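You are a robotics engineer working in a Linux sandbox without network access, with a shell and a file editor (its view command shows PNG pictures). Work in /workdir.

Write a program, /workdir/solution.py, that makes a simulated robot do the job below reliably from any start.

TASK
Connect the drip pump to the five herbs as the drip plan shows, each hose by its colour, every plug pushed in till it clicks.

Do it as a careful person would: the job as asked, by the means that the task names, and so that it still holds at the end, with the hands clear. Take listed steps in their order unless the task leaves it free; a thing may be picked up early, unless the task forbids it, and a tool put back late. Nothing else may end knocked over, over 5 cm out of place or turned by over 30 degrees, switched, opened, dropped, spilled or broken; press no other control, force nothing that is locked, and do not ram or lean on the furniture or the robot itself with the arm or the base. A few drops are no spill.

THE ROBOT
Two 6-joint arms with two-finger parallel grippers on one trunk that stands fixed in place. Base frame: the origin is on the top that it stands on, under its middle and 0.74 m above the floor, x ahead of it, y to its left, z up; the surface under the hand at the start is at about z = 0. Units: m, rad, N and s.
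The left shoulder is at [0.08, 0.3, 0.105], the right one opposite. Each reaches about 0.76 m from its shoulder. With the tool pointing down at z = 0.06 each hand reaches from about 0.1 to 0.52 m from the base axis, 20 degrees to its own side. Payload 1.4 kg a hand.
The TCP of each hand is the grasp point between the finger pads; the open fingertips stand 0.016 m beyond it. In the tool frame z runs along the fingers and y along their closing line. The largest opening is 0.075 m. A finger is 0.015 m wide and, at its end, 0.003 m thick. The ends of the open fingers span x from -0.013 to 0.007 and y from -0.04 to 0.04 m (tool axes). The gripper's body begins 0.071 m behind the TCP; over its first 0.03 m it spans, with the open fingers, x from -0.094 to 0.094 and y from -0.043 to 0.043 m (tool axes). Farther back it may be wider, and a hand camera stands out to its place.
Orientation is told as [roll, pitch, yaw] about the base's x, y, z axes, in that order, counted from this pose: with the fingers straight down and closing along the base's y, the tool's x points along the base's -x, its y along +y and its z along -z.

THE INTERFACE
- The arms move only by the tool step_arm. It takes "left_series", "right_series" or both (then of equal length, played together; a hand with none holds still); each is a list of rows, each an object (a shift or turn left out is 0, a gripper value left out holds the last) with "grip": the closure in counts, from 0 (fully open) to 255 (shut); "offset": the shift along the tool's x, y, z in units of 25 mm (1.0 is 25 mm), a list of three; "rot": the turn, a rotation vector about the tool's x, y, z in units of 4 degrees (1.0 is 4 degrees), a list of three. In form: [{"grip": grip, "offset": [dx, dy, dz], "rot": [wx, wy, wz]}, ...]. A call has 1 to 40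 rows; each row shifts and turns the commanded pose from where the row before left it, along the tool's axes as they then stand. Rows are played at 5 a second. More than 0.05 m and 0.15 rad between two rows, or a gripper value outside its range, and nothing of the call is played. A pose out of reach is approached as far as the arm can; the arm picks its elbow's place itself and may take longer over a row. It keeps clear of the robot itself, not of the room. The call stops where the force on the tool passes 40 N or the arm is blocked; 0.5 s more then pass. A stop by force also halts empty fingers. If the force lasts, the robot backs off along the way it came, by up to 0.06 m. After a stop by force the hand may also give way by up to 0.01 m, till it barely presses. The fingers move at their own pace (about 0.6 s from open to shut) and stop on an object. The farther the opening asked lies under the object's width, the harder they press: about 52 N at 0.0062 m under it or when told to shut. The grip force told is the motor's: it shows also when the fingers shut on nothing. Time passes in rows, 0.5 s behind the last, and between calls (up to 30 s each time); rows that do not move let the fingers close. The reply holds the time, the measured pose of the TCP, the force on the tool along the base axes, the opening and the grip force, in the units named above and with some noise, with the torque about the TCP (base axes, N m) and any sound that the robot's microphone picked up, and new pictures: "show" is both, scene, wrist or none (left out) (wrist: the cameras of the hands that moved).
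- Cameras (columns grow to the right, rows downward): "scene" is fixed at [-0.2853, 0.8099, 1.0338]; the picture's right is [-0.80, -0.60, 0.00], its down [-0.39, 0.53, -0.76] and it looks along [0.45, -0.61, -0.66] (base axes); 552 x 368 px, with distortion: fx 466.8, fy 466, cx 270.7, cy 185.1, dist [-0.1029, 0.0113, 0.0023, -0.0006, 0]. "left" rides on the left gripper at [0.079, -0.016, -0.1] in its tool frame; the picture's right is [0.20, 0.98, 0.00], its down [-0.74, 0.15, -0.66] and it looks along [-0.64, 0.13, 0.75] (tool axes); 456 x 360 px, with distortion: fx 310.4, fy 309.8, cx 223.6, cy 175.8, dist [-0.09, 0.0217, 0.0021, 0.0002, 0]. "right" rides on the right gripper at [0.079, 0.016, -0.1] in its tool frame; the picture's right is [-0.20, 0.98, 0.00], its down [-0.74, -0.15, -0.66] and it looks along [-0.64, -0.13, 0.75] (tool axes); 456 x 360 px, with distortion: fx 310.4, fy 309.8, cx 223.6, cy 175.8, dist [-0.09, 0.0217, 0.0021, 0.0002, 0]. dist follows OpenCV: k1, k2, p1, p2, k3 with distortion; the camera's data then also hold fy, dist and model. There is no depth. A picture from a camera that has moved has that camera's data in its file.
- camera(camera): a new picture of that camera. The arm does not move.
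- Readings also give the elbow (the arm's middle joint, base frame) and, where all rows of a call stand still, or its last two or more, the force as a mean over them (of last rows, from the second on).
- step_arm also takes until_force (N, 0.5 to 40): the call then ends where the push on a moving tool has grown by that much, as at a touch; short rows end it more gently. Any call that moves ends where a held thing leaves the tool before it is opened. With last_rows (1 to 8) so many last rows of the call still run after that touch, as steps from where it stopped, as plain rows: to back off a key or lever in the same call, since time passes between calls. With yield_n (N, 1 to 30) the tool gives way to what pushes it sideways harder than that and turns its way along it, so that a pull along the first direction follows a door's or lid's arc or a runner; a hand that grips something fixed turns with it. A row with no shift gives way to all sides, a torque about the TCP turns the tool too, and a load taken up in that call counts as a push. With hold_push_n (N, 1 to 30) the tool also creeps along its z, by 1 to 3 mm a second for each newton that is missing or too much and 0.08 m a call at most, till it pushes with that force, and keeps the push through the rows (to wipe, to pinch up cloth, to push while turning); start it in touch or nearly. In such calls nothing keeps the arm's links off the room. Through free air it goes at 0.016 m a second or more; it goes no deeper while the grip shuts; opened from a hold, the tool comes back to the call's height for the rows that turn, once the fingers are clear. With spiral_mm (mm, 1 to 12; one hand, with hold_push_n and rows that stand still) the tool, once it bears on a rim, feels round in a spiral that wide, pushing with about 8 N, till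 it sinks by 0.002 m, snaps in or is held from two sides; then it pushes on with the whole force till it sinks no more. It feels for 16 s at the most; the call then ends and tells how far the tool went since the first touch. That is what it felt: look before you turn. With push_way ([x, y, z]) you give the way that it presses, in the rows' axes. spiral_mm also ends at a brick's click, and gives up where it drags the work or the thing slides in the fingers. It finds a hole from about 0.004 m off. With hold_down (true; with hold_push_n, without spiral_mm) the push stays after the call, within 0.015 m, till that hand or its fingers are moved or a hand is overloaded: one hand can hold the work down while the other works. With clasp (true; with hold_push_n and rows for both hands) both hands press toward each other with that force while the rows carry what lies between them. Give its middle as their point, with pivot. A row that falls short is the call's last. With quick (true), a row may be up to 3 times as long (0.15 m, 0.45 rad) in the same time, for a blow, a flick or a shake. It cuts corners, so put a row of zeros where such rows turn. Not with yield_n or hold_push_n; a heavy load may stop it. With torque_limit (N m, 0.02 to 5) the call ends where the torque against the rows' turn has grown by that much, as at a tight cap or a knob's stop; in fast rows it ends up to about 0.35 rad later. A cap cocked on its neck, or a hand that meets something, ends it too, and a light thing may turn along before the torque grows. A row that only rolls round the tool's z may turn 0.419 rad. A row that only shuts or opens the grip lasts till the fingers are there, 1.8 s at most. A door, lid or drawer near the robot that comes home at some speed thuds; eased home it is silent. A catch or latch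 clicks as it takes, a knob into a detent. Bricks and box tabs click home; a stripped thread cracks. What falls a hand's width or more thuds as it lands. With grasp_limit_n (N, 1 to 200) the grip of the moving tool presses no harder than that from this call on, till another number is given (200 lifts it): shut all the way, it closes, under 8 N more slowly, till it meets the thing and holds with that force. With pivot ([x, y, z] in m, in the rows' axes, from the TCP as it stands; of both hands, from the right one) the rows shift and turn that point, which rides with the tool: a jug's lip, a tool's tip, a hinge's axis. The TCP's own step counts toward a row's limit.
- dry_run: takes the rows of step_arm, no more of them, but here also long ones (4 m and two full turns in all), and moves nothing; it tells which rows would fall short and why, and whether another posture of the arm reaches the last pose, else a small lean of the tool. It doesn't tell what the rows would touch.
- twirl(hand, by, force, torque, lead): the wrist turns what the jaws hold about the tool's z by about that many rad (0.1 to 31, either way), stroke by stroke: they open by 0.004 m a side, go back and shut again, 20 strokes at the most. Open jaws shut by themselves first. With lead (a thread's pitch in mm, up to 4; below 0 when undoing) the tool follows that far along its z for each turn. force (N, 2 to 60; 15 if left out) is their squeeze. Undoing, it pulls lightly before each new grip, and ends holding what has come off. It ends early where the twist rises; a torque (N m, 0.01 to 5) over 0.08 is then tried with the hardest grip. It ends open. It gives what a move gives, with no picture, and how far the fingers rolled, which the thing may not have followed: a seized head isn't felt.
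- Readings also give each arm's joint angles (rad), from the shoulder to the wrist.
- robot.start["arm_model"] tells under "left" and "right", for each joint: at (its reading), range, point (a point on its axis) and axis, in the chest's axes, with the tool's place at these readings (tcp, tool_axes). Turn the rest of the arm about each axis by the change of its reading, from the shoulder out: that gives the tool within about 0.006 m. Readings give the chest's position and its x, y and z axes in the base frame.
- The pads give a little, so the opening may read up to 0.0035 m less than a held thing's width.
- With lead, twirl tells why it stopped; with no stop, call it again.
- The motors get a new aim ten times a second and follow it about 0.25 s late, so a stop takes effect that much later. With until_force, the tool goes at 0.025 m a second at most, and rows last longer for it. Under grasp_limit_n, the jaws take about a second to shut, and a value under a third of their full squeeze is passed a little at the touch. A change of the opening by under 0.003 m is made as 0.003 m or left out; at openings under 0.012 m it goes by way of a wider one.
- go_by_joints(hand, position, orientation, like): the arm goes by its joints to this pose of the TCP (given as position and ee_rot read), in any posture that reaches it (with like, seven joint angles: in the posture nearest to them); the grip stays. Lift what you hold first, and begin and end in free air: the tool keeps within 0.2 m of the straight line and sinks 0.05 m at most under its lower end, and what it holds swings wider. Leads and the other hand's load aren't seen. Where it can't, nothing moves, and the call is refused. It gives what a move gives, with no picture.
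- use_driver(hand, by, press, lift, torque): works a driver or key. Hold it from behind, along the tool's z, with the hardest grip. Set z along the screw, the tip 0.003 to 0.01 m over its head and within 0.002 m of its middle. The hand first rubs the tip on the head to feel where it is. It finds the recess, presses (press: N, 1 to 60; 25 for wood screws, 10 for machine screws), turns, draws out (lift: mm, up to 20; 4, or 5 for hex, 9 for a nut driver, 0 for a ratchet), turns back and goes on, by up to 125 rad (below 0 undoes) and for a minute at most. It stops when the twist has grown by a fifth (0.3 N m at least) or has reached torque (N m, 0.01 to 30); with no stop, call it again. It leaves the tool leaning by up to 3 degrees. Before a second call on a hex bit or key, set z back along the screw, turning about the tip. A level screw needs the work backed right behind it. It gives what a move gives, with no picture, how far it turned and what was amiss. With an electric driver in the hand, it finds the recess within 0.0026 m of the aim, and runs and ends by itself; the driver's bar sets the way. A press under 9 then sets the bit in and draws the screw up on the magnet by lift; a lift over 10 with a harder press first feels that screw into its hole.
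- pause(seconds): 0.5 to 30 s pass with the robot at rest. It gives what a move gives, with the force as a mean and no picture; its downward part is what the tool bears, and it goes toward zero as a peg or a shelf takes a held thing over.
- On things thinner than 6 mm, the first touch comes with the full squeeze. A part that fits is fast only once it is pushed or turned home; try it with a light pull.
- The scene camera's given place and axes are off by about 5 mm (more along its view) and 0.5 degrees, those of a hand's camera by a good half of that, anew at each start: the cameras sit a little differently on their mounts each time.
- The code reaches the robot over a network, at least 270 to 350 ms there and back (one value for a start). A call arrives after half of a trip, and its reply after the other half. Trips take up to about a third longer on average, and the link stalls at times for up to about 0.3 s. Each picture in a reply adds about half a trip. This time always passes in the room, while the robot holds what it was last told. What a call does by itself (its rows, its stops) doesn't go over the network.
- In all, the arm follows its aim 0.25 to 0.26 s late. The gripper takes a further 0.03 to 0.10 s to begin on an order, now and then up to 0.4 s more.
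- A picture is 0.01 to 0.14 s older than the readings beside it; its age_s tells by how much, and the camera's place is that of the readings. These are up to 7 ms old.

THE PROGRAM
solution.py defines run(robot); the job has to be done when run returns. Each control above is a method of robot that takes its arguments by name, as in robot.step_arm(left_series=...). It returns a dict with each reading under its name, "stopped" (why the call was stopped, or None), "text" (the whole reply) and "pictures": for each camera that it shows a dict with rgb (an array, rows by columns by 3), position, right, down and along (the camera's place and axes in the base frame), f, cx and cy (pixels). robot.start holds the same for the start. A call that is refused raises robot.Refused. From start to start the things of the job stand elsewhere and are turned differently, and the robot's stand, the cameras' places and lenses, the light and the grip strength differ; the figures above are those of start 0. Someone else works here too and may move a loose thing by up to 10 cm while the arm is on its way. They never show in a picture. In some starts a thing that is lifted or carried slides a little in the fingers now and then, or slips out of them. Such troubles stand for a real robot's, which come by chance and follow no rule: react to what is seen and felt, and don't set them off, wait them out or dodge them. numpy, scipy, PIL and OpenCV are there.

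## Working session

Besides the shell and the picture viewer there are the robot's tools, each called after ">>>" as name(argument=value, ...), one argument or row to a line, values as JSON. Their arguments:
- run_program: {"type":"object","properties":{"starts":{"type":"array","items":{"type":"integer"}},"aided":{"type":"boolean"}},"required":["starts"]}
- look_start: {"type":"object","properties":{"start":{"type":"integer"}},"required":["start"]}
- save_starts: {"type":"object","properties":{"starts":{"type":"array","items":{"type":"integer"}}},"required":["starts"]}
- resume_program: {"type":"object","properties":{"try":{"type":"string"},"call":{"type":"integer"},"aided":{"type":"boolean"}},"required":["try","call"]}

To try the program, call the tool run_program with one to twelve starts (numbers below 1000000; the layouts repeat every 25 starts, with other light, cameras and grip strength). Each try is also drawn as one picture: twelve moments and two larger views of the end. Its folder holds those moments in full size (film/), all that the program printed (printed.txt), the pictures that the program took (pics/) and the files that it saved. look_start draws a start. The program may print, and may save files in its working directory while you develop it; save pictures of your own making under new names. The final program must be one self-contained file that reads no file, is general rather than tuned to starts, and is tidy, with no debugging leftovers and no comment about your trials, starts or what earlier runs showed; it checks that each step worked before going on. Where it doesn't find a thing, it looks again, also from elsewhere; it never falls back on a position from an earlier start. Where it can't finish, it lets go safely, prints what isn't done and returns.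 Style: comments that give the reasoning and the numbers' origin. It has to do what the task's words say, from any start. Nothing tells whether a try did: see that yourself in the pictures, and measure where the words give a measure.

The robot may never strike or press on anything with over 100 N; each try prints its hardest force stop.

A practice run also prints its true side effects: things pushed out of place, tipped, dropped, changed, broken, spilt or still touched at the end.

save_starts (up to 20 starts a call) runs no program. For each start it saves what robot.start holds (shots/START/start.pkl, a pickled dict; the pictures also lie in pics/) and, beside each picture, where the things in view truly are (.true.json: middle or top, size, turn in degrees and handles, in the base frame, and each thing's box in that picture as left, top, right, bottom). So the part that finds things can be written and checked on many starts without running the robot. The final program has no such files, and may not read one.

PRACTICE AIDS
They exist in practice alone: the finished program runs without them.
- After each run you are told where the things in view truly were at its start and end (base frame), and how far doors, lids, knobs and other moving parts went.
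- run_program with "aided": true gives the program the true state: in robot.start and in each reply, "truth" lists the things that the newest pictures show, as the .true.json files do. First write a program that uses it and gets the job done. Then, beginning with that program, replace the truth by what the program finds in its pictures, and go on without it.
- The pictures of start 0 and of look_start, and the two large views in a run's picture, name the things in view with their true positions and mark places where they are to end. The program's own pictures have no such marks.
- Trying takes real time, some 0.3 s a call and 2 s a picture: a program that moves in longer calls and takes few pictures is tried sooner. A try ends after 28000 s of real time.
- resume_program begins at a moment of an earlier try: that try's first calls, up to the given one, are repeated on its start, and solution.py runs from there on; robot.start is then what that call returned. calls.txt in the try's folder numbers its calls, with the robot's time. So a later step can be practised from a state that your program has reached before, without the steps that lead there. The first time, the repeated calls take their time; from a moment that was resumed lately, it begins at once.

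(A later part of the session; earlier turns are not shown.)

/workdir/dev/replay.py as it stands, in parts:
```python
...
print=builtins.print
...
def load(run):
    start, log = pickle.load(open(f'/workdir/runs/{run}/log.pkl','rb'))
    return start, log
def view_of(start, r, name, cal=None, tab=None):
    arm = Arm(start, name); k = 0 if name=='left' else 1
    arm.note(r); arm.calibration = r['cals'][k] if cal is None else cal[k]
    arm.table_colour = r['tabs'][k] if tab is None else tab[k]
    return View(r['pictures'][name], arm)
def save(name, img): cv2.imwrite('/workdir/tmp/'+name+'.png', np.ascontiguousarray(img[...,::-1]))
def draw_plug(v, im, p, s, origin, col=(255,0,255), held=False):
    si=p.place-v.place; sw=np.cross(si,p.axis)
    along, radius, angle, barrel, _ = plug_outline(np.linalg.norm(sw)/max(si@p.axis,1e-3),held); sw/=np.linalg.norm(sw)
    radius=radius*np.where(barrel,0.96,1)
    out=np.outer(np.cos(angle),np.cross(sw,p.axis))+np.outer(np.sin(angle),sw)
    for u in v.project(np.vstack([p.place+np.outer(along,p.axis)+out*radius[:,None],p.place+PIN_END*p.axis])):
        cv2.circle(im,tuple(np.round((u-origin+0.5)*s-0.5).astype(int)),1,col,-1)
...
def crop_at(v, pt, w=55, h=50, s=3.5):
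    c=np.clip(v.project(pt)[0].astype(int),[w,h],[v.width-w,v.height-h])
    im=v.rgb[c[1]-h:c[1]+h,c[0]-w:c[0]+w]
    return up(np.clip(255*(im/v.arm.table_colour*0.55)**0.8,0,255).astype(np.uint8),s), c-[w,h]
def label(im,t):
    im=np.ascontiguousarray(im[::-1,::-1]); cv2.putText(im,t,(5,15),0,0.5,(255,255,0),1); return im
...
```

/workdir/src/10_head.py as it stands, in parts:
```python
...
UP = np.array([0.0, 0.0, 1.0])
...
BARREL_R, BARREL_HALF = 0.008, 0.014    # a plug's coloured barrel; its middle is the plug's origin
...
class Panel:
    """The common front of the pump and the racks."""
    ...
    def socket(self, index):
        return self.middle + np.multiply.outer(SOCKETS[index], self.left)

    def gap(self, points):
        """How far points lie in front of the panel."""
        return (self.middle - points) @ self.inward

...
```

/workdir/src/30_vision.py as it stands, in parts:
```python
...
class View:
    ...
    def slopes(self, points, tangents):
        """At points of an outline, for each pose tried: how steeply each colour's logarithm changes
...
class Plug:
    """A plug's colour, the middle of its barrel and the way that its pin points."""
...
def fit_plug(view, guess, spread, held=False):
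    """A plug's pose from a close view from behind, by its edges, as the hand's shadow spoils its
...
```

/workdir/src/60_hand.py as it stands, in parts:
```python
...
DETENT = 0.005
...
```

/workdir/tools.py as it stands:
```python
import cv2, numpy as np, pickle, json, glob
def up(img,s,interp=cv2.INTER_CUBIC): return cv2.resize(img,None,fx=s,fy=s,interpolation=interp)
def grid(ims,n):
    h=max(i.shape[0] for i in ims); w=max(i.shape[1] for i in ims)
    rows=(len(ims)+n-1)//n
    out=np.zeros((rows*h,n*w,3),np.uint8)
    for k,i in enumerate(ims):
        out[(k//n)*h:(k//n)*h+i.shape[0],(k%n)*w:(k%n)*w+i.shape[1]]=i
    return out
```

```bash
cd /workdir && sed -n 290,545p src/80_job.py
```

```text
        """Draw a plug that can't be taken, or isn't on the table, into the open by its hose."""
        colour, other = self.hose_of(index)
        end = plug.place if plug else self.expected[index]

        def holds(view, near, hands):
            """Ways to take the hose, those nearest to a place and clear of other hoses first."""
            stretches = [s for s in find_hose(view, colour, self.panel)
                         if np.linalg.norm([s.place - end, s.place - self.expected[other]], axis=1).min() > 0.05]
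            for stretch in sorted(stretches, key=lambda s: np.linalg.norm(s.place - near) + 0.15 * s.crowding):
                for way in (stretch.axis, -stretch.axis):
                    stretch = Plug(colour, stretch.place, way)
                    for hand, grasp in self.grasps(stretch, hands, np.radians([15]), EASY_ROLLS, depth=0.002, room=HOSE_R):
                        yield hand, grasp, stretch

        for share in (0.2, 0.55, 0.2, 0.8):
            view = next(self.views_of(end + share * (self.expected[other] - end)), None)
            hold = next(holds(view, end, self.hands), None) if view else None
            # Where a hose arches, it seems to lie elsewhere till the camera is in line with it.
            for _ in range(3 if hold else 0):
                hand, grasp, stretch = hold
                print("  tug", hand.arm.name, show(stretch), showg(grasp))  #DBG
                hold = next((h for h in holds(hand.hover(grasp, stretch), stretch.place, [hand])
                             if h[2].axis @ stretch.axis > 0.5), None)
                if not hold:
                    break
                if np.linalg.norm(hold[2].place - stretch.place) < 0.02:
                    return self.draw(*hold, end, index)
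        raise Trouble(f"the {colour} hose cannot be reached")

    def draw(self, hand, grasp, stretch, end, index):
        rig, arm = self.rig, hand.arm
        tail = np.linalg.norm(stretch.place - end)
        # Toward the robot and along the hose, so that the plug has to follow.
        ideal = stretch.shifted(0.06 * (stretch.place - end) / tail - 0.15 * self.panel.inward)
        self.tether(index)
        if rig.tether:                  # only the hose that is seen to be there can be counted on
            anchor, length = rig.tether
            rig.tether = anchor, min(length, np.linalg.norm(stretch.place - anchor) + 0.07)
        spot = self.resting_spot(hand, grasp.laid_down(), ideal)
        rig.tag = "hose"  #DBG
        hand.approach(grasp, stretch, 0.018)
        rig.look(arm)  #DBG
        hand.approach(grasp, stretch, 0)
        hand.squeeze(LIGHT / 2)         # a hose that is held fast then runs through the fingers
        print("   gap", arm.opening, "to", show(spot))  #DBG
        if not 0.6 * 2 * HOSE_R < arm.opening < 1.4 * 2 * HOSE_R:
            raise Trouble(f"the fingers did not close on the {stretch.colour} hose alone")
        hand.grasp = grasp
        hand.put_down(spot, 0.05)
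        self.moved(index, spot.place + tail * (end - spot.place) / np.linalg.norm(end - spot.place) * [1, 1, 0])

    def pick_up(self, hand, grasp, plug, index):
        """Look at a plug once more from close by, as it may have been moved meanwhile, and take it."""
        if plug.aloft:                  # up there it has no neighbours, and its place is less sure
            seen = locate_plug(plug.views + [hand.hover(grasp, plug, AJAR + 0.01)], plug)
            print("   seen aloft", show(seen), np.round(seen.shares, 2), hand.truth(None, seen))  #DBG
            if seen.shares[-1] < 0.45 or np.linalg.norm(seen.place - plug.place) > 0.02:
                raise Trouble(f"the {plug.colour} plug is not where it was seen")
            axis = seen.axis - np.cross(UP, heading(plug.yaw)) * (np.cross(UP, heading(plug.yaw)) @ seen.axis)
            trusted = axis @ heading(plug.yaw) > 0 and seen.axis @ plug.axis > 0.7
            return hand.pick(grasp, Plug(plug.colour, seen.place, axis / np.linalg.norm(axis) if trusted else plug.axis))
        view = hand.hover(grasp, plug)
        seen = [p for p in self.loose_plugs(view, index)
                if np.linalg.norm(p.place - plug.place) < 0.03 and abs(p.axis @ plug.axis) > 0.8]
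        print("   seen", [show(p) for p in seen])  #DBG
        if seen:
            plug = Plug(plug.colour, seen[0].place, seen[0].axis * np.sign(seen[0].axis @ plug.axis))
        if not grasp.reverse:           # this also finds white, which may not show in the hand's shadow
            fit = fit_plug(view, plug, np.array([0.003, 0.0015 if seen else 0.003, 0.0015, 0.08, 0.08]))
            print("   fit ", show(fit), hand.truth(view, fit))  #DBG
            if fit.quality > 0.38:
                plug, seen = fit, True
        if not seen:
            raise Trouble(f"the {plug.colour} plug is not where it was seen")
        hand.pick(grasp, plug)

    def fetch(self, index, setbacks):
        """Bring a loose plug to its socket, or at least to where it is easier to take."""
        plug = self.find(index)
        if not plug and self.standing_out(index) is not None:       # it stayed there when it slipped
            self.panel.seated[index] = self.hose_of(index)[0]
            return
        self.tether(index)
        way = self.choose(plug, index, setbacks) if plug and self.missed < 2 else None
        self.rig.tether = None
        if not way:
            self.missed = 0
            return self.tug(index, plug)
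        hand, grasp, spot, onward = way
        print("  take", hand.arm.name, showg(grasp), "onward" if onward else "hand over", spot and show(spot), "t %.0f" % self.rig.reply["time"])  #DBG
        self.missed += 1
        self.pick_up(hand, grasp, plug, index)
        self.missed = 0
        self.tether(index)
        if spot:
            self.moved(index, spot.place)
            if not onward:
                return hand.put_down(spot)
            hand.press_flat(spot)
        self.moved(index, self.panel.socket(index) - 0.06 * self.panel.inward)
        clicked = hand.insert(plug.colour, index)
        self.panel.seated[index] = plug.colour
        if clicked:
            self.clicked.add(index)
            hand.let_go()
        elif hand.press_home(plug.colour, index):
            self.clicked.add(index)

    def standing_out(self, index):
        """Look at a socket: how far its plug is short of home, or None if it holds no such plug."""
        panel, colour = self.panel, self.hose_of(index)[0]
        plug = Plug(colour, panel.socket(index) - (BARREL_HALF + DETENT / 2) * panel.inward, panel.inward)
        for hand in sorted(self.hands, key=lambda hand: hand.arm.parked):
            if hand.serves(index):
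                view = hand.hover(Grasp.planned(), plug, 0.075)
                self.rig.log[-1]["tag"] = "check"  #DBG
                seen = fit_plug(view, plug, np.array([0.002, 0.002, 0.0004, 0.02, 0.01]))
                share = PlugPatch(view, colour, seen.place).match(seen.place, seen.axis)[0]
                print("  check", index, show(seen), "out %.1f share %.2f" % ((panel.gap(seen.place) - BARREL_HALF) * 1000, share), hand.truth(view, seen))  #DBG
                ring = fit_sockets(view, panel, panel.socket(index)[None], np.array([0.002, 0.002, 0.001]))[1]
                print("    ring q %.2f" % ring)  #DBG
                # A bare ring shows 0.7 of its edges or more, one with a plug in it about 0.3.
                if ring < 0.6 and (seen.quality > 0.5 or seen.quality > 0.35 and share > 0.5):
                    return panel.gap(seen.place) - BARREL_HALF
        return None

    def finish_plug(self, index, setbacks):
        """Push home a plug that sits in its hole without having clicked, with each hand in turn."""
        colour, out = self.hose_of(index)[0], self.standing_out(index)
        if out is None:
            del self.panel.seated[index]
            raise Trouble(f"the {colour} plug has dropped out of its socket")
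        hands = [hand for hand in self.hands if hand.serves(index)]
        # One that looks home and has withstood the hardest push has clicked unheard.
        if not (setbacks and out < DETENT / 3 or hands[setbacks % len(hands)].press_home(colour, index)):
            raise Trouble(f"the {colour} plug does not click")
        self.clicked.add(index)

    def empty_hands(self, index):
        """After trouble: lay down what is held, away from the panel, and open the fingers."""
        for hand in self.hands:
            with tolerating("Letting go where the hand is"):
                if hand.grasp and hand.holds_plug() and index not in self.panel.seated:
                    colour = self.hose_of(index)[0]
                    if hand.draw_back():
                        spot = self.resting_spot(hand, hand.grasp.laid_down(), hand.grasp.plug(colour, hand.arm.pose))
                        self.moved(index, spot.place)
                        hand.put_down(spot)
                    else:
                        self.panel.seated[index] = colour
            with tolerating("The hand could not be lifted"):
                if hand.grasp or not hand.arm.parked and hand.arm.opening < AJAR - 0.002:
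                    hand.let_go()
        self.rig.tether = None

    def seat(self, index):
        print("socket", index, self.hose_of(index)[0], "t %.0f" % self.rig.reply["time"])  #DBG
        setbacks = self.missed = 0
        for _ in range(STEPS):
            if index in self.clicked or self.rig.reply["time"] > PATIENCE:
                return
            try:
                (self.finish_plug if index in self.panel.seated else self.fetch)(index, setbacks)
                setbacks = 0
            except Trouble as trouble:
                print(f"Trying again: {trouble}.")
                setbacks += 1
                self.awkward.add(index)
                self.empty_hands(index)

    def check(self):
        """Hoses that cross may have pulled on plugs that were seated before."""
        for index in sorted(self.clicked, key=lambda index: SOCKETS[index]):
            with tolerating("Going by the click alone"):
                out = self.standing_out(index)
                if out is None or out > DETENT / 2:
                    self.clicked.remove(index)
                if out is None:
                    del self.panel.seated[index]

    def assign(self, plugs):
        """Settle which end of each hose goes where, and where to look for it first. Returns the sockets
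        whose plugs were not seen to lie open."""
        doubtful = []
        for colour, (outlet, pot) in self.plan.items():
            # The end that lies toward the pot's side goes to the pot, so the hose makes no loop.
            side = np.sign(SOCKETS[pot]) * self.panel.left
            ends = sorted((plug for plug in plugs if plug.colour == colour), key=lambda p: p.place @ side)
            places = [plug.place for plug in ends]
            if not ends:
                places = [np.array([0.3, 0, 0]) + reach * side for reach in (-0.22, 0.22)]
            elif np.linalg.norm(places[0] - places[-1]) < 0.2:      # one end only: the hose runs back
                places = sorted([places[0], places[0] - HOSE_LENGTH * np.sign(ends[0].axis @ side) * side],
                                key=lambda place: place @ side)
            for index, place in ((outlet, places[0]), (pot, places[-1])):
                self.expected[index] = place
                if not any(plug.place is place and self.lies_open(plug) for plug in ends):
                    doubtful.append(index)
        return doubtful

    def lay_open(self, index):
        """Draw a plug into the open while no hose is plugged in that this could pull out again."""
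        print("open", index, self.hose_of(index)[0], "t %.0f" % self.rig.reply["time"])  #DBG
        for _ in range(3):
            with tolerating("Trying again"):
                plug = self.find(index)
                if plug and self.lies_open(plug):
                    return
                self.tug(index, plug)
            self.empty_hands(index)

    def connect(self):
        plugs = self.survey()
        print("plugs", [show(p) for p in plugs])  #DBG
        self.plan = self.read_plan()
        for index in self.assign(plugs):
            self.lay_open(index)
        # Hoses next to the panel go first, before seated ones hang over them.
        hoses = sorted(self.plan.values(), key=lambda ends: min(self.panel.gap(self.expected[i]) for i in ends))
        for _ in range(ROUNDS):
            for outlet, pot in hoses:
                self.seat(pot)
                self.seat(outlet)
            self.check()
            if len(self.clicked) == 2 * len(hoses):
                break

    def stand_clear(self):
        for hand in self.hands:
            with tolerating("Lifting the hand instead"):
                self.rig.park(hand.arm)
            with tolerating("The hand stays where it is"):
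                if not hand.arm.parked:
                    hand.let_go()

    def report(self):
        if not self.plan:
            print("Not done: no hose is connected.")
        for colour, (outlet, pot) in self.plan.items():
            for index, name in ((outlet, f"outlet {outlet + 1}"), (pot, f"pot {pot - len(OUTLETS) + 1} from the left")):
                if index not in self.clicked:
                    print(f"Not done: the {colour} hose has not clicked in at {name}.")
        if self.plan and len(self.clicked) == 2 * len(self.plan):
            print("All five hoses are connected as the plan shows.")


def run(robot):
    job = Job(robot)
    try:  #DBG
        with tolerating("Giving up"):
            job.connect()
        job.stand_clear()
        job.report()
    finally:  #DBG
        builtins.print("clicked", sorted(job.clicked), "seated", sorted(job.panel.seated), "t %.0f" % job.rig.reply["time"])  #DBG
        pickle.dump((robot.start, job.rig.log), open("log.pkl", "wb"))  #DBG
```

```bash
cd /workdir && cat dev/replay.py && cat tmp/checkset.py && cat tmp/checkview.py && cat dev/f.sh dev/stats.sh && ls runs | tail -15 && nproc && free -g
```

```text
import os
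os.environ['OMP_NUM_THREADS']='1'
import glob, pickle, numpy as np, cv2
exec(''.join(open(f).read() for f in sorted(glob.glob('/workdir/src/[1-9]*.py'))))
print=builtins.print
from tools import up, grid
def load(run):
    start, log = pickle.load(open(f'/workdir/runs/{run}/log.pkl','rb'))
    return start, log
def view_of(start, r, name, cal=None, tab=None):
    arm = Arm(start, name); k = 0 if name=='left' else 1
    arm.note(r); arm.calibration = r['cals'][k] if cal is None else cal[k]
    arm.table_colour = r['tabs'][k] if tab is None else tab[k]
    return View(r['pictures'][name], arm)
def save(name, img): cv2.imwrite('/workdir/tmp/'+name+'.png', np.ascontiguousarray(img[...,::-1]))
def draw_plug(v, im, p, s, origin, col=(255,0,255), held=False):
    si=p.place-v.place; sw=np.cross(si,p.axis)
    along, radius, angle, barrel, _ = plug_outline(np.linalg.norm(sw)/max(si@p.axis,1e-3),held); sw/=np.linalg.norm(sw)
    radius=radius*np.where(barrel,0.96,1)
    out=np.outer(np.cos(angle),np.cross(sw,p.axis))+np.outer(np.sin(angle),sw)
    for u in v.project(np.vstack([p.place+np.outer(along,p.axis)+out*radius[:,None],p.place+PIN_END*p.axis])):
        cv2.circle(im,tuple(np.round((u-origin+0.5)*s-0.5).astype(int)),1,col,-1)
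def draw_ring(v, im, c, P, s, origin, col=(0,255,255)):
    a=np.radians(np.arange(0,360,20))
    for r in (0.0085,0.0035):
        for u in v.project(c+r*(np.outer(np.cos(a),P.left)+np.outer(np.sin(a),UP))):
            cv2.circle(im,tuple(np.round((u-origin+0.5)*s-0.5).astype(int)),1,col,-1)
def crop_at(v, pt, w=55, h=50, s=3.5):
    c=np.clip(v.project(pt)[0].astype(int),[w,h],[v.width-w,v.height-h])
    im=v.rgb[c[1]-h:c[1]+h,c[0]-w:c[0]+w]
    return up(np.clip(255*(im/v.arm.table_colour*0.55)**0.8,0,255).astype(np.uint8),s), c-[w,h]
def label(im,t):
    im=np.ascontiguousarray(im[::-1,::-1]); cv2.putText(im,t,(5,15),0,0.5,(255,255,0),1); return im
np.set_printoptions(suppress=True,linewidth=200)
exec(open('/workdir/dev/replay.py').read())
import sys
data=[]
for d in sorted(glob.glob(f'/workdir/runs/{sys.argv[1]}_*')):
    run=d.split('/')[-1]; start,log=load(run); start=dict(start,pictures={})
    for i,r in enumerate(log):
        if r['tag']=='check' and r['pictures']:
            name=list(r['pictures'])[0]; v=view_of(start,r,name); P=Panel(*r['panel'])
            idx=int(np.argmin(np.abs((P.socket(slice(None))-v.tool[0])@P.left)))
            T=[t for t in r.get('truth',[]) if t['name'].endswith('plug') and np.linalg.norm(np.array(t['centre'])-P.socket(idx)+[.012,0,0])<0.02]
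            if T: data.append((run,i,start,r,name,idx,T[0]['name'].split()[0],T[0]['centre'][0],T[0]['tilt']))
pickle.dump(data,open(f'tmp/checks{sys.argv[1]}.pkl','wb')); print(len(data))
exec(open('/workdir/dev/replay.py').read())
data=pickle.load(open('tmp/checks028.pkl','rb'))
data.sort(key=lambda d:d[7]); ims=[]
for run,i,start,r,name,idx,col,x,tilt in data[:8]+data[10::10]:
    v=view_of(start,r,name); P=Panel(*r['panel'])
    im,o=crop_at(v,P.socket(idx)-0.01*P.inward,32,40,4.5)
    ims.append(label(im,f'{run[9:]} {idx} {x} {tilt}'))
save('p',grid(ims,6))
#!/bin/sh
grep -vE "^(     F|      settle|    ring|   (expect|ring|now|seen|near|miss|fit|pressed|out lag|no route|tight|not adm|in hand|slid|regrasp miss)|plan|plugs|fit)" /workdir/runs/$1/dbg.txt | sed -E 's/ pitch -?0.0 q 0.00//g; s/ seat \[[^]]*\]//; s/ skew -?0.0//; s/ twist \[[^]]*\] F \[[^]]*\]//; s/  +/ /g' | cut -c1-130 | uniq
#!/bin/sh
# usage: stats.sh RUN : troubles, spirals and pushes of a batch
cd /workdir/runs
cat $1_*/dbg.txt | grep -E "^(Trying|The |Letting|Not )" | sed -E 's/(red|green|blue|yellow|white) //; s/(left|right) //g; s/row [0-9]+//' | cut -c1-110 | sort | uniq -c | sort -rn
echo spirals; cat $1_*/dbg.txt | grep "^   spiral" | awk '{k=$2; if(index($0,"snap"))k=k" snap"; c[k]++} END{for(k in c)print k,c[k]}'
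echo pushes; for f in $1_*/dbg.txt; do awk -v f=$f '/spiral/{ph="1:"} /regrasp/{ph="2:"} /^     F/{ if(index($0,"snap") && !d && $2!=2){printf "%s%s%s ",ph,$2,($3=="rock"?"r":""); d=1} } /spiral|regrasp/{d=0; if(index($0,"snap")){printf "S ";d=1}} END{print " " f}' $f; done
027_start39
027_start46
027_start48
028_start50
028_start52
028_start54
028_start56
028_start57
028_start58
028_start61
028_start64
028_start65
028_start69
028_start71
028_start73
2
               total        used        free      shared  buff/cache   available
Mem:               3           0           2           0           1           3
Swap:              0           0           0
```

```bash
cd /workdir && cat > tmp/checkfit.py <<'EOF'
exec(open('/workdir/dev/replay.py').read())
data=pickle.load(open('tmp/checks028.pkl','rb'))
data.sort(key=lambda d:d[7]); ims=[]; res=[]
for run,i,start,r,name,idx,col,x,tilt in data:
    v=view_of(start,r,name); P=Panel(*r['panel'])
    plug = Plug(col, P.socket(idx) - (BARREL_HALF + DETENT / 2) * P.inward, P.inward)
    seen = fit_plug(v, plug, np.array([0.002, 0.002, 0.0004, 0.02, 0.01]))
    out=P.gap(seen.place)-BARREL_HALF
    front=seen.place+BARREL_HALF*seen.axis
    angle=np.radians(np.arange(35,146,10)); radial=np.outer(np.cos(angle),P.left)+np.outer(np.sin(angle),UP)
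    gaps=np.arange(-0.002,0.012,0.0002)
    pts=front+0.0085*radial+gaps[:,None,None]*P.inward
    across,lw=(s.mean(axis=2) for s in v.slopes(pts,np.cross(P.inward,radial)))
    prof=across.mean(axis=1)
    res.append((run,idx,col,x,tilt,out,seen,prof))
pickle.dump([(a,b,c,d,e,f,(g.place,g.axis,g.quality),h) for a,b,c,d,e,f,g,h in res],open('tmp/checkres.pkl','wb'))
for run,idx,col,x,tilt,out,seen,prof in res[:12]+res[12::4]:
    k=np.argmax(prof*(gaps>0.0005))
    print(run[9:],idx,col,x,'out %.1f'%(out*1000),'peak %.1f %.2f'%(gaps[k]*1000,prof[k]),''.join(' .:-=+*#%@'[int(np.clip(p/0.03,0,9))] for p in prof))
EOF
python3 tmp/checkfit.py
```

```text
71 3 white 0.415 out 1.8 peak 8.6 0.11 *+=-::..                                  ...:::-----------:::::......
52 8 yellow 0.416 out 3.0 peak 6.0 0.20                            ..::-==++*********++==--:::...             
52 8 yellow 0.416 out 3.3 peak 5.6 0.17                         ..:::--===+++++++++===---:::....              
71 3 white 0.416 out 1.5 peak 0.6 0.07 ==--::::::::::::.....                            .....................
71 3 white 0.416 out -0.0 peak 0.6 0.02 .                                                                     
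52 3 white 0.417 out 1.6 peak 2.2 0.19 -::::....:::---==++*****++==--::..                                    
52 3 white 0.417 out 1.6 peak 2.2 0.18 -:::......:::--==++++*++++==--::..                                    
52 3 white 0.417 out 1.6 peak 2.2 0.18 ::::......:::--==++++**++++==-::..                                    
64 6 red 0.417 out 0.4 peak 1.4 0.22      ..::-=++**####**+==-::.                                          
50 9 green 0.418 out 0.9 peak 0.6 0.23 ..:-=++*###%###*++=-::..                                              
50 8 yellow 0.418 out 1.0 peak 1.4 0.26 ......::-=++*##%%%%%##*+==-:..                                        
50 5 blue 0.418 out 0.2 peak 1.0 0.24    .::-==+**######**++=-::.                                           
52 9 green 0.418 out 0.2 peak 1.4 0.22      .::-==++**####***++=--::..                                       
52 4 green 0.418 out 0.6 peak 1.2 0.23    ..:--==+**#######**+==-::..                                        
52 0 blue 0.418 out 0.6 peak 1.6 0.23    ..::--=++**#######**++=--::..                                      
57 9 green 0.418 out 0.5 peak 1.2 0.22     ..::-==+***####**++=--:..                                         
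61 1 yellow 0.418 out -3.3 peak 1.2 0.19 ..::::--===++*******++==--::..                                        
69 9 green 0.418 out 0.4 peak 1.2 0.23      .::-==+**#####**++=--:..                                         
73 1 yellow 0.418 out -0.2 peak 0.6 0.22 ::-=+**##%%%%#*+==-:.                                                 
50 2 red 0.419 out -0.9 peak 0.6 0.19 -=++*##%%%%##*+==-:..                                                 
50 6 red 0.419 out 0.1 peak 0.6 0.25   .:-=+**##%%%%#**+==-::..                                            
52 6 red 0.419 out -0.3 peak 1.0 0.21      .::-=++***##***++=--::..                                         
52 7 white 0.419 out -0.9 peak 0.6 0.17 =++**######**++=-::..                                                 
52 8 yellow 0.419 out -1.9 peak 3.2 0.21             ..::-==++*********++==--:::...                            
52 6 red 0.419 out -0.6 peak 1.2 0.23       .:-==+**#####**++=--:..                                         
54 3 white 0.419 out -0.6 peak 0.6 0.15 =+++********++=--:..                                                  
54 7 white 0.419 out -1.4 peak 0.6 0.12 #######***++=--::..                                                   
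56 4 green 0.419 out 0.2 peak 0.8 0.25    .:--=+*##%%%%%#**+=--:..                                           
56 0 blue 0.419 out 1.2 peak 0.8 0.27    .::-=+*##%%%%%%#**+=-::.                                           
57 4 green 0.419 out -2.0 peak 0.6 0.07 *###***++==-::..                                                      
57 7 white 0.419 out -0.9 peak 0.6 0.20 =====++++********++==--::..                                           
61 3 white 0.419 out -0.7 peak 0.6 0.18 =======+++++++++++==--::..                                            
61 6 red 0.419 out -0.0 peak 0.8 0.22     .:-==+**####***+==--:..                                           
64 4 green 0.419 out -1.1 peak 0.6 0.04 *#***++==-::...                                                       
64 0 blue 0.419 out 0.3 peak 0.6 0.01 ###**+=--:..                                                          
65 4 green 0.419 out -0.8 peak 0.6 0.16 --=++*******++==--::..                                                
65 7 white 0.419 out -3.0 peak 0.6 0.13 ***********++=--::..                                                  
69 4 green 0.419 out -1.5 peak 0.6 0.23   ..:-==+**######**+==-::..                                           
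69 0 blue 0.419 out -0.7 peak 0.8 0.25   ..:-=++*##%%%%%##*+==-::..                                          
71 8 yellow 0.419 out -1.7 peak 0.6 0.05 %%%%##*++=-::..                                                       
71 0 blue 0.419 out -2.1 peak 0.6 0.01 ##**++=--:..                                                          
73 4 green 0.419 out -1.2 peak 0.6 0.25 .:-=*#%%@@@@@%#*+=-:.                                                 
73 6 red 0.419 out -0.7 peak 0.6 0.19 .:-=+**#####**+==-::..                                                
```

```bash
cd /workdir && cat > tmp/checkview2.py <<'EOF'
exec(open('/workdir/dev/replay.py').read())
data=pickle.load(open('tmp/checks028.pkl','rb')); res=pickle.load(open('tmp/checkres.pkl','rb'))
data.sort(key=lambda d:d[7]); ims=[]
want=[('71',3),('52',3),('64',6),('50',8),('61',1),('64',0),('71',8),('71',0),('57',4),('65',7),('56',0),('69',4)]
for (run,i,start,r,name,idx,col,x,tilt),R in zip(data,res):
    if (run[9:],idx) not in want: continue
    want.remove((run[9:],idx))
    v=view_of(start,r,name); P=Panel(*r['panel'])
    im,o=crop_at(v,P.socket(idx)-0.012*P.inward,26,40,6)
    draw_plug(v,im,Plug(col,R[6][0],R[6][1]),6,o)
    ims.append(label(im,f'{run[9:]} {idx} {x} {tilt} out {R[5]*1000:.1f}'))
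save('p',grid(ims,6))
EOF
python3 tmp/checkview2.py
```

```text
(no output)
```

View /workdir/tmp/p.png

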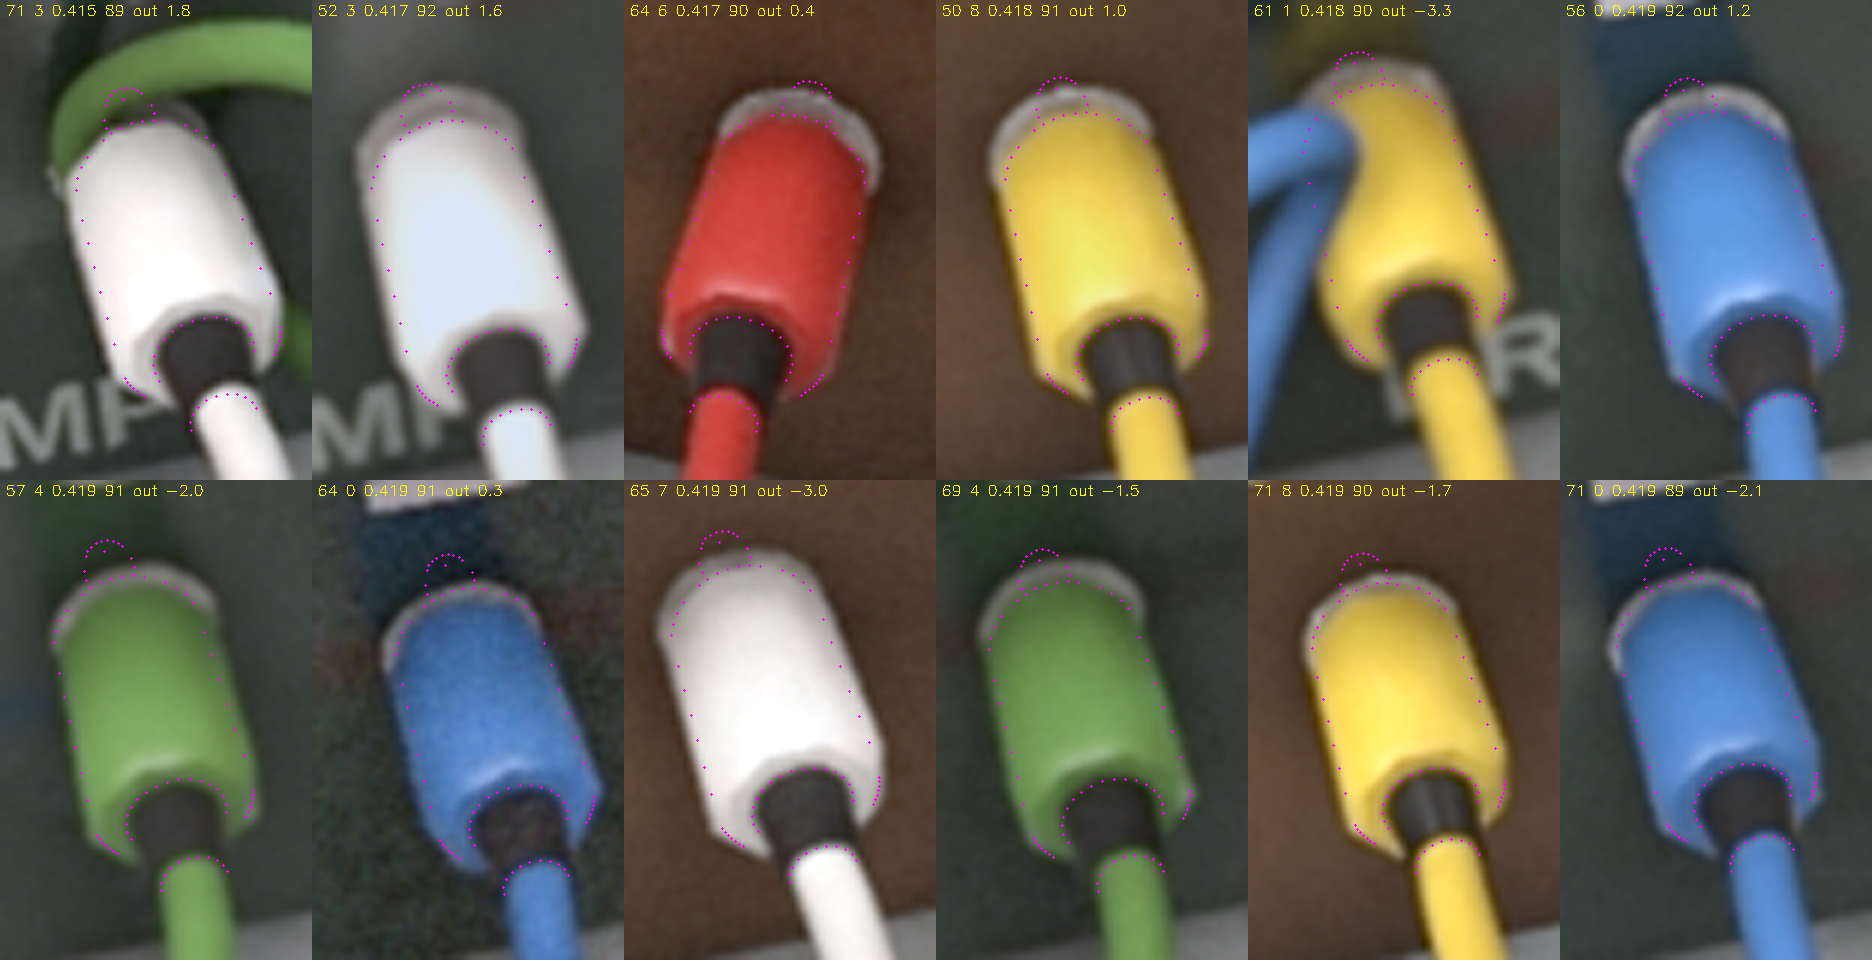

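```bash
cd /workdir && cat > tmp/checkfit2.py <<'EOF'
exec(open('/workdir/dev/replay.py').read())
data=pickle.load(open('tmp/checks028.pkl','rb')); res=pickle.load(open('tmp/checkres.pkl','rb'))
data.sort(key=lambda d:d[7])
for rad in (0.0085,0.008,0.0075,0.007):
  rows=[]
  for (run,i,start,r,name,idx,col,x,tilt),R in zip(data,res):
    v=view_of(start,r,name); P=Panel(*r['panel']); place,axis,_=R[6]
    si=place-v.place; slope=np.linalg.norm(np.cross(si,axis))/(si@axis)
    rear=place-BARREL_HALF*axis
    front=place+BARREL_HALF*axis
    angle=np.radians(np.arange(45,136,10)); radial=np.outer(np.cos(angle),P.left)+np.outer(np.sin(angle),UP)
    gaps=np.arange(-0.004,0.012,0.0001)
    pts=front+rad*radial+gaps[:,None,None]*P.inward
    across,lw=(s.mean(axis=2) for s in v.slopes(pts,np.cross(P.inward,radial)))
    prof=across.mean(axis=1)
    pk=[k for k in range(1,len(prof)-1) if prof[k]>=prof[k-1] and prof[k]>prof[k+1] and prof[k]>0.5*prof.max()]
    k=pk[-1] if pk else 0
    rows.append((x,slope,gaps[k]*1000,prof[k],R[5]*1000,idx,int(run[9:]),tilt))
  rows=np.array(rows); ok=rows[:,0]>0.4185
  A=np.c_[np.ones(ok.sum()),1/rows[ok,1]]; c=np.linalg.lstsq(A,rows[ok,2],rcond=None)[0]
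  print(rad,c,'sd',np.std(rows[ok,2]),'resid',np.std(rows[ok,2]-A@c), 'pct',np.percentile(rows[ok,2],[0,5,50,95,100]))
  if rad==0.0075: print(np.round(rows[np.argsort(-rows[:,2])][:30],3)); print(np.round(rows[:9],3)); print(np.percentile(rows[:,1],[0,10,50,90,100]))
EOF
python3 tmp/checkfit2.py
```

```text
0.0085 [ 0.96615653 -1.04800467] sd 1.1182314712365613 resid 1.1135123857496323 pct [-2.4   -2.1   -0.2    1.225  3.1  ]
0.008 [ 0.72847113 -0.17810846] sd 1.10245740343511 resid 1.1023194348490593 pct [-1.7   -1.3    0.5    1.925  3.6  ]
0.0075 [0.72866031 0.46656297] sd 1.111008187507333 resid 1.1100683933314266 pct [-1.    -0.65   1.15   2.625  4.2  ]
[[ 0.416  0.979  7.3    0.24   2.976  8.    52.    93.   ]
 [ 0.416  0.974  6.6    0.205  3.282  8.    52.    93.   ]
 [ 0.419  0.946  4.2    0.246 -1.346  8.    52.    89.   ]
 [ 0.419  0.932  4.2    0.231 -1.899  8.    52.    89.   ]
 [ 0.417  0.976  3.8    0.176  1.623  3.    52.    92.   ]
 [ 0.417  0.973  3.7    0.185  1.558  3.    52.    92.   ]
 [ 0.417  0.976  3.5    0.175  1.566  3.    52.    92.   ]
 [ 0.418  0.936  3.     0.231  0.519  0.    52.    91.   ]
 [ 0.418  0.921  2.9    0.217  0.513  6.    64.    91.   ]
 [ 0.418  0.941  2.9    0.234  0.599  0.    52.    91.   ]
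 [ 0.418  0.95   2.9    0.248  0.468  4.    52.    91.   ]
 [ 0.419  0.925  2.9    0.18  -0.11   6.    57.    91.   ]
 [ 0.418  0.939  2.8    0.215  0.223  9.    52.    91.   ]
 [ 0.417  0.924  2.8    0.214  0.448  6.    64.    90.   ]
 [ 0.418  0.959  2.7    0.24   0.561  4.    52.    91.   ]
 [ 0.418  0.913  2.7    0.192 -3.299  1.    61.    90.   ]
 [ 0.419  0.929  2.7    0.229 -0.551  6.    52.    91.   ]
 [ 0.418  0.937  2.7    0.239  0.496  6.    71.    91.   ]
 [ 0.418  0.931  2.7    0.237  0.486  0.    52.    91.   ]
 [ 0.419  0.944  2.7    0.247  0.212  2.    52.    91.   ]
 [ 0.418  0.955  2.7    0.25   0.738  4.    52.    91.   ]
 [ 0.418  0.944  2.6    0.201 -0.259  8.    61.    91.   ]
 [ 0.418  0.922  2.6    0.205  0.193  9.    52.    91.   ]
 [ 0.418  0.942  2.6    0.211  0.476  9.    57.    91.   ]
 [ 0.418  0.951  2.6    0.29  -0.33   0.    73.    91.   ]
 [ 0.418  0.949  2.6    0.265  0.983  8.    50.    91.   ]
 [ 0.419  0.947  2.6    0.217 -0.646  2.    61.    91.   ]
 [ 0.418  0.932  2.5    0.224  0.409  9.    69.    91.   ]
 [ 0.418  0.899  2.5    0.238  0.171  7.    56.    91.   ]
 [ 0.418  0.88   2.5    0.231  0.203  5.    50.    91.   ]]
[[ 0.415  0.922 -2.1    0.298  1.816  3.    71.    89.   ]
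 [ 0.416  0.979  7.3    0.24   2.976  8.    52.    93.   ]
 [ 0.416  0.974  6.6    0.205  3.282  8.    52.    93.   ]
 [ 0.416  0.916 -2.4    0.286  1.477  3.    71.    89.   ]
 [ 0.416  0.65  -2.8    0.376 -0.023  3.    71.    88.   ]
 [ 0.417  0.973  3.7    0.185  1.558  3.    52.    92.   ]
 [ 0.417  0.976  3.5    0.175  1.566  3.    52.    92.   ]
 [ 0.417  0.976  3.8    0.176  1.623  3.    52.    92.   ]
 [ 0.417  0.924  2.8    0.214  0.448  6.    64.    90.   ]]
[0.61729472 0.88057566 0.94275485 0.97628974 0.99855498]
0.007 [0.83450512 1.00510927] sd 1.1060199658824208 resid 1.1016319143138884 pct [-0.3   0.1   1.85  3.3   4.9 ]
```

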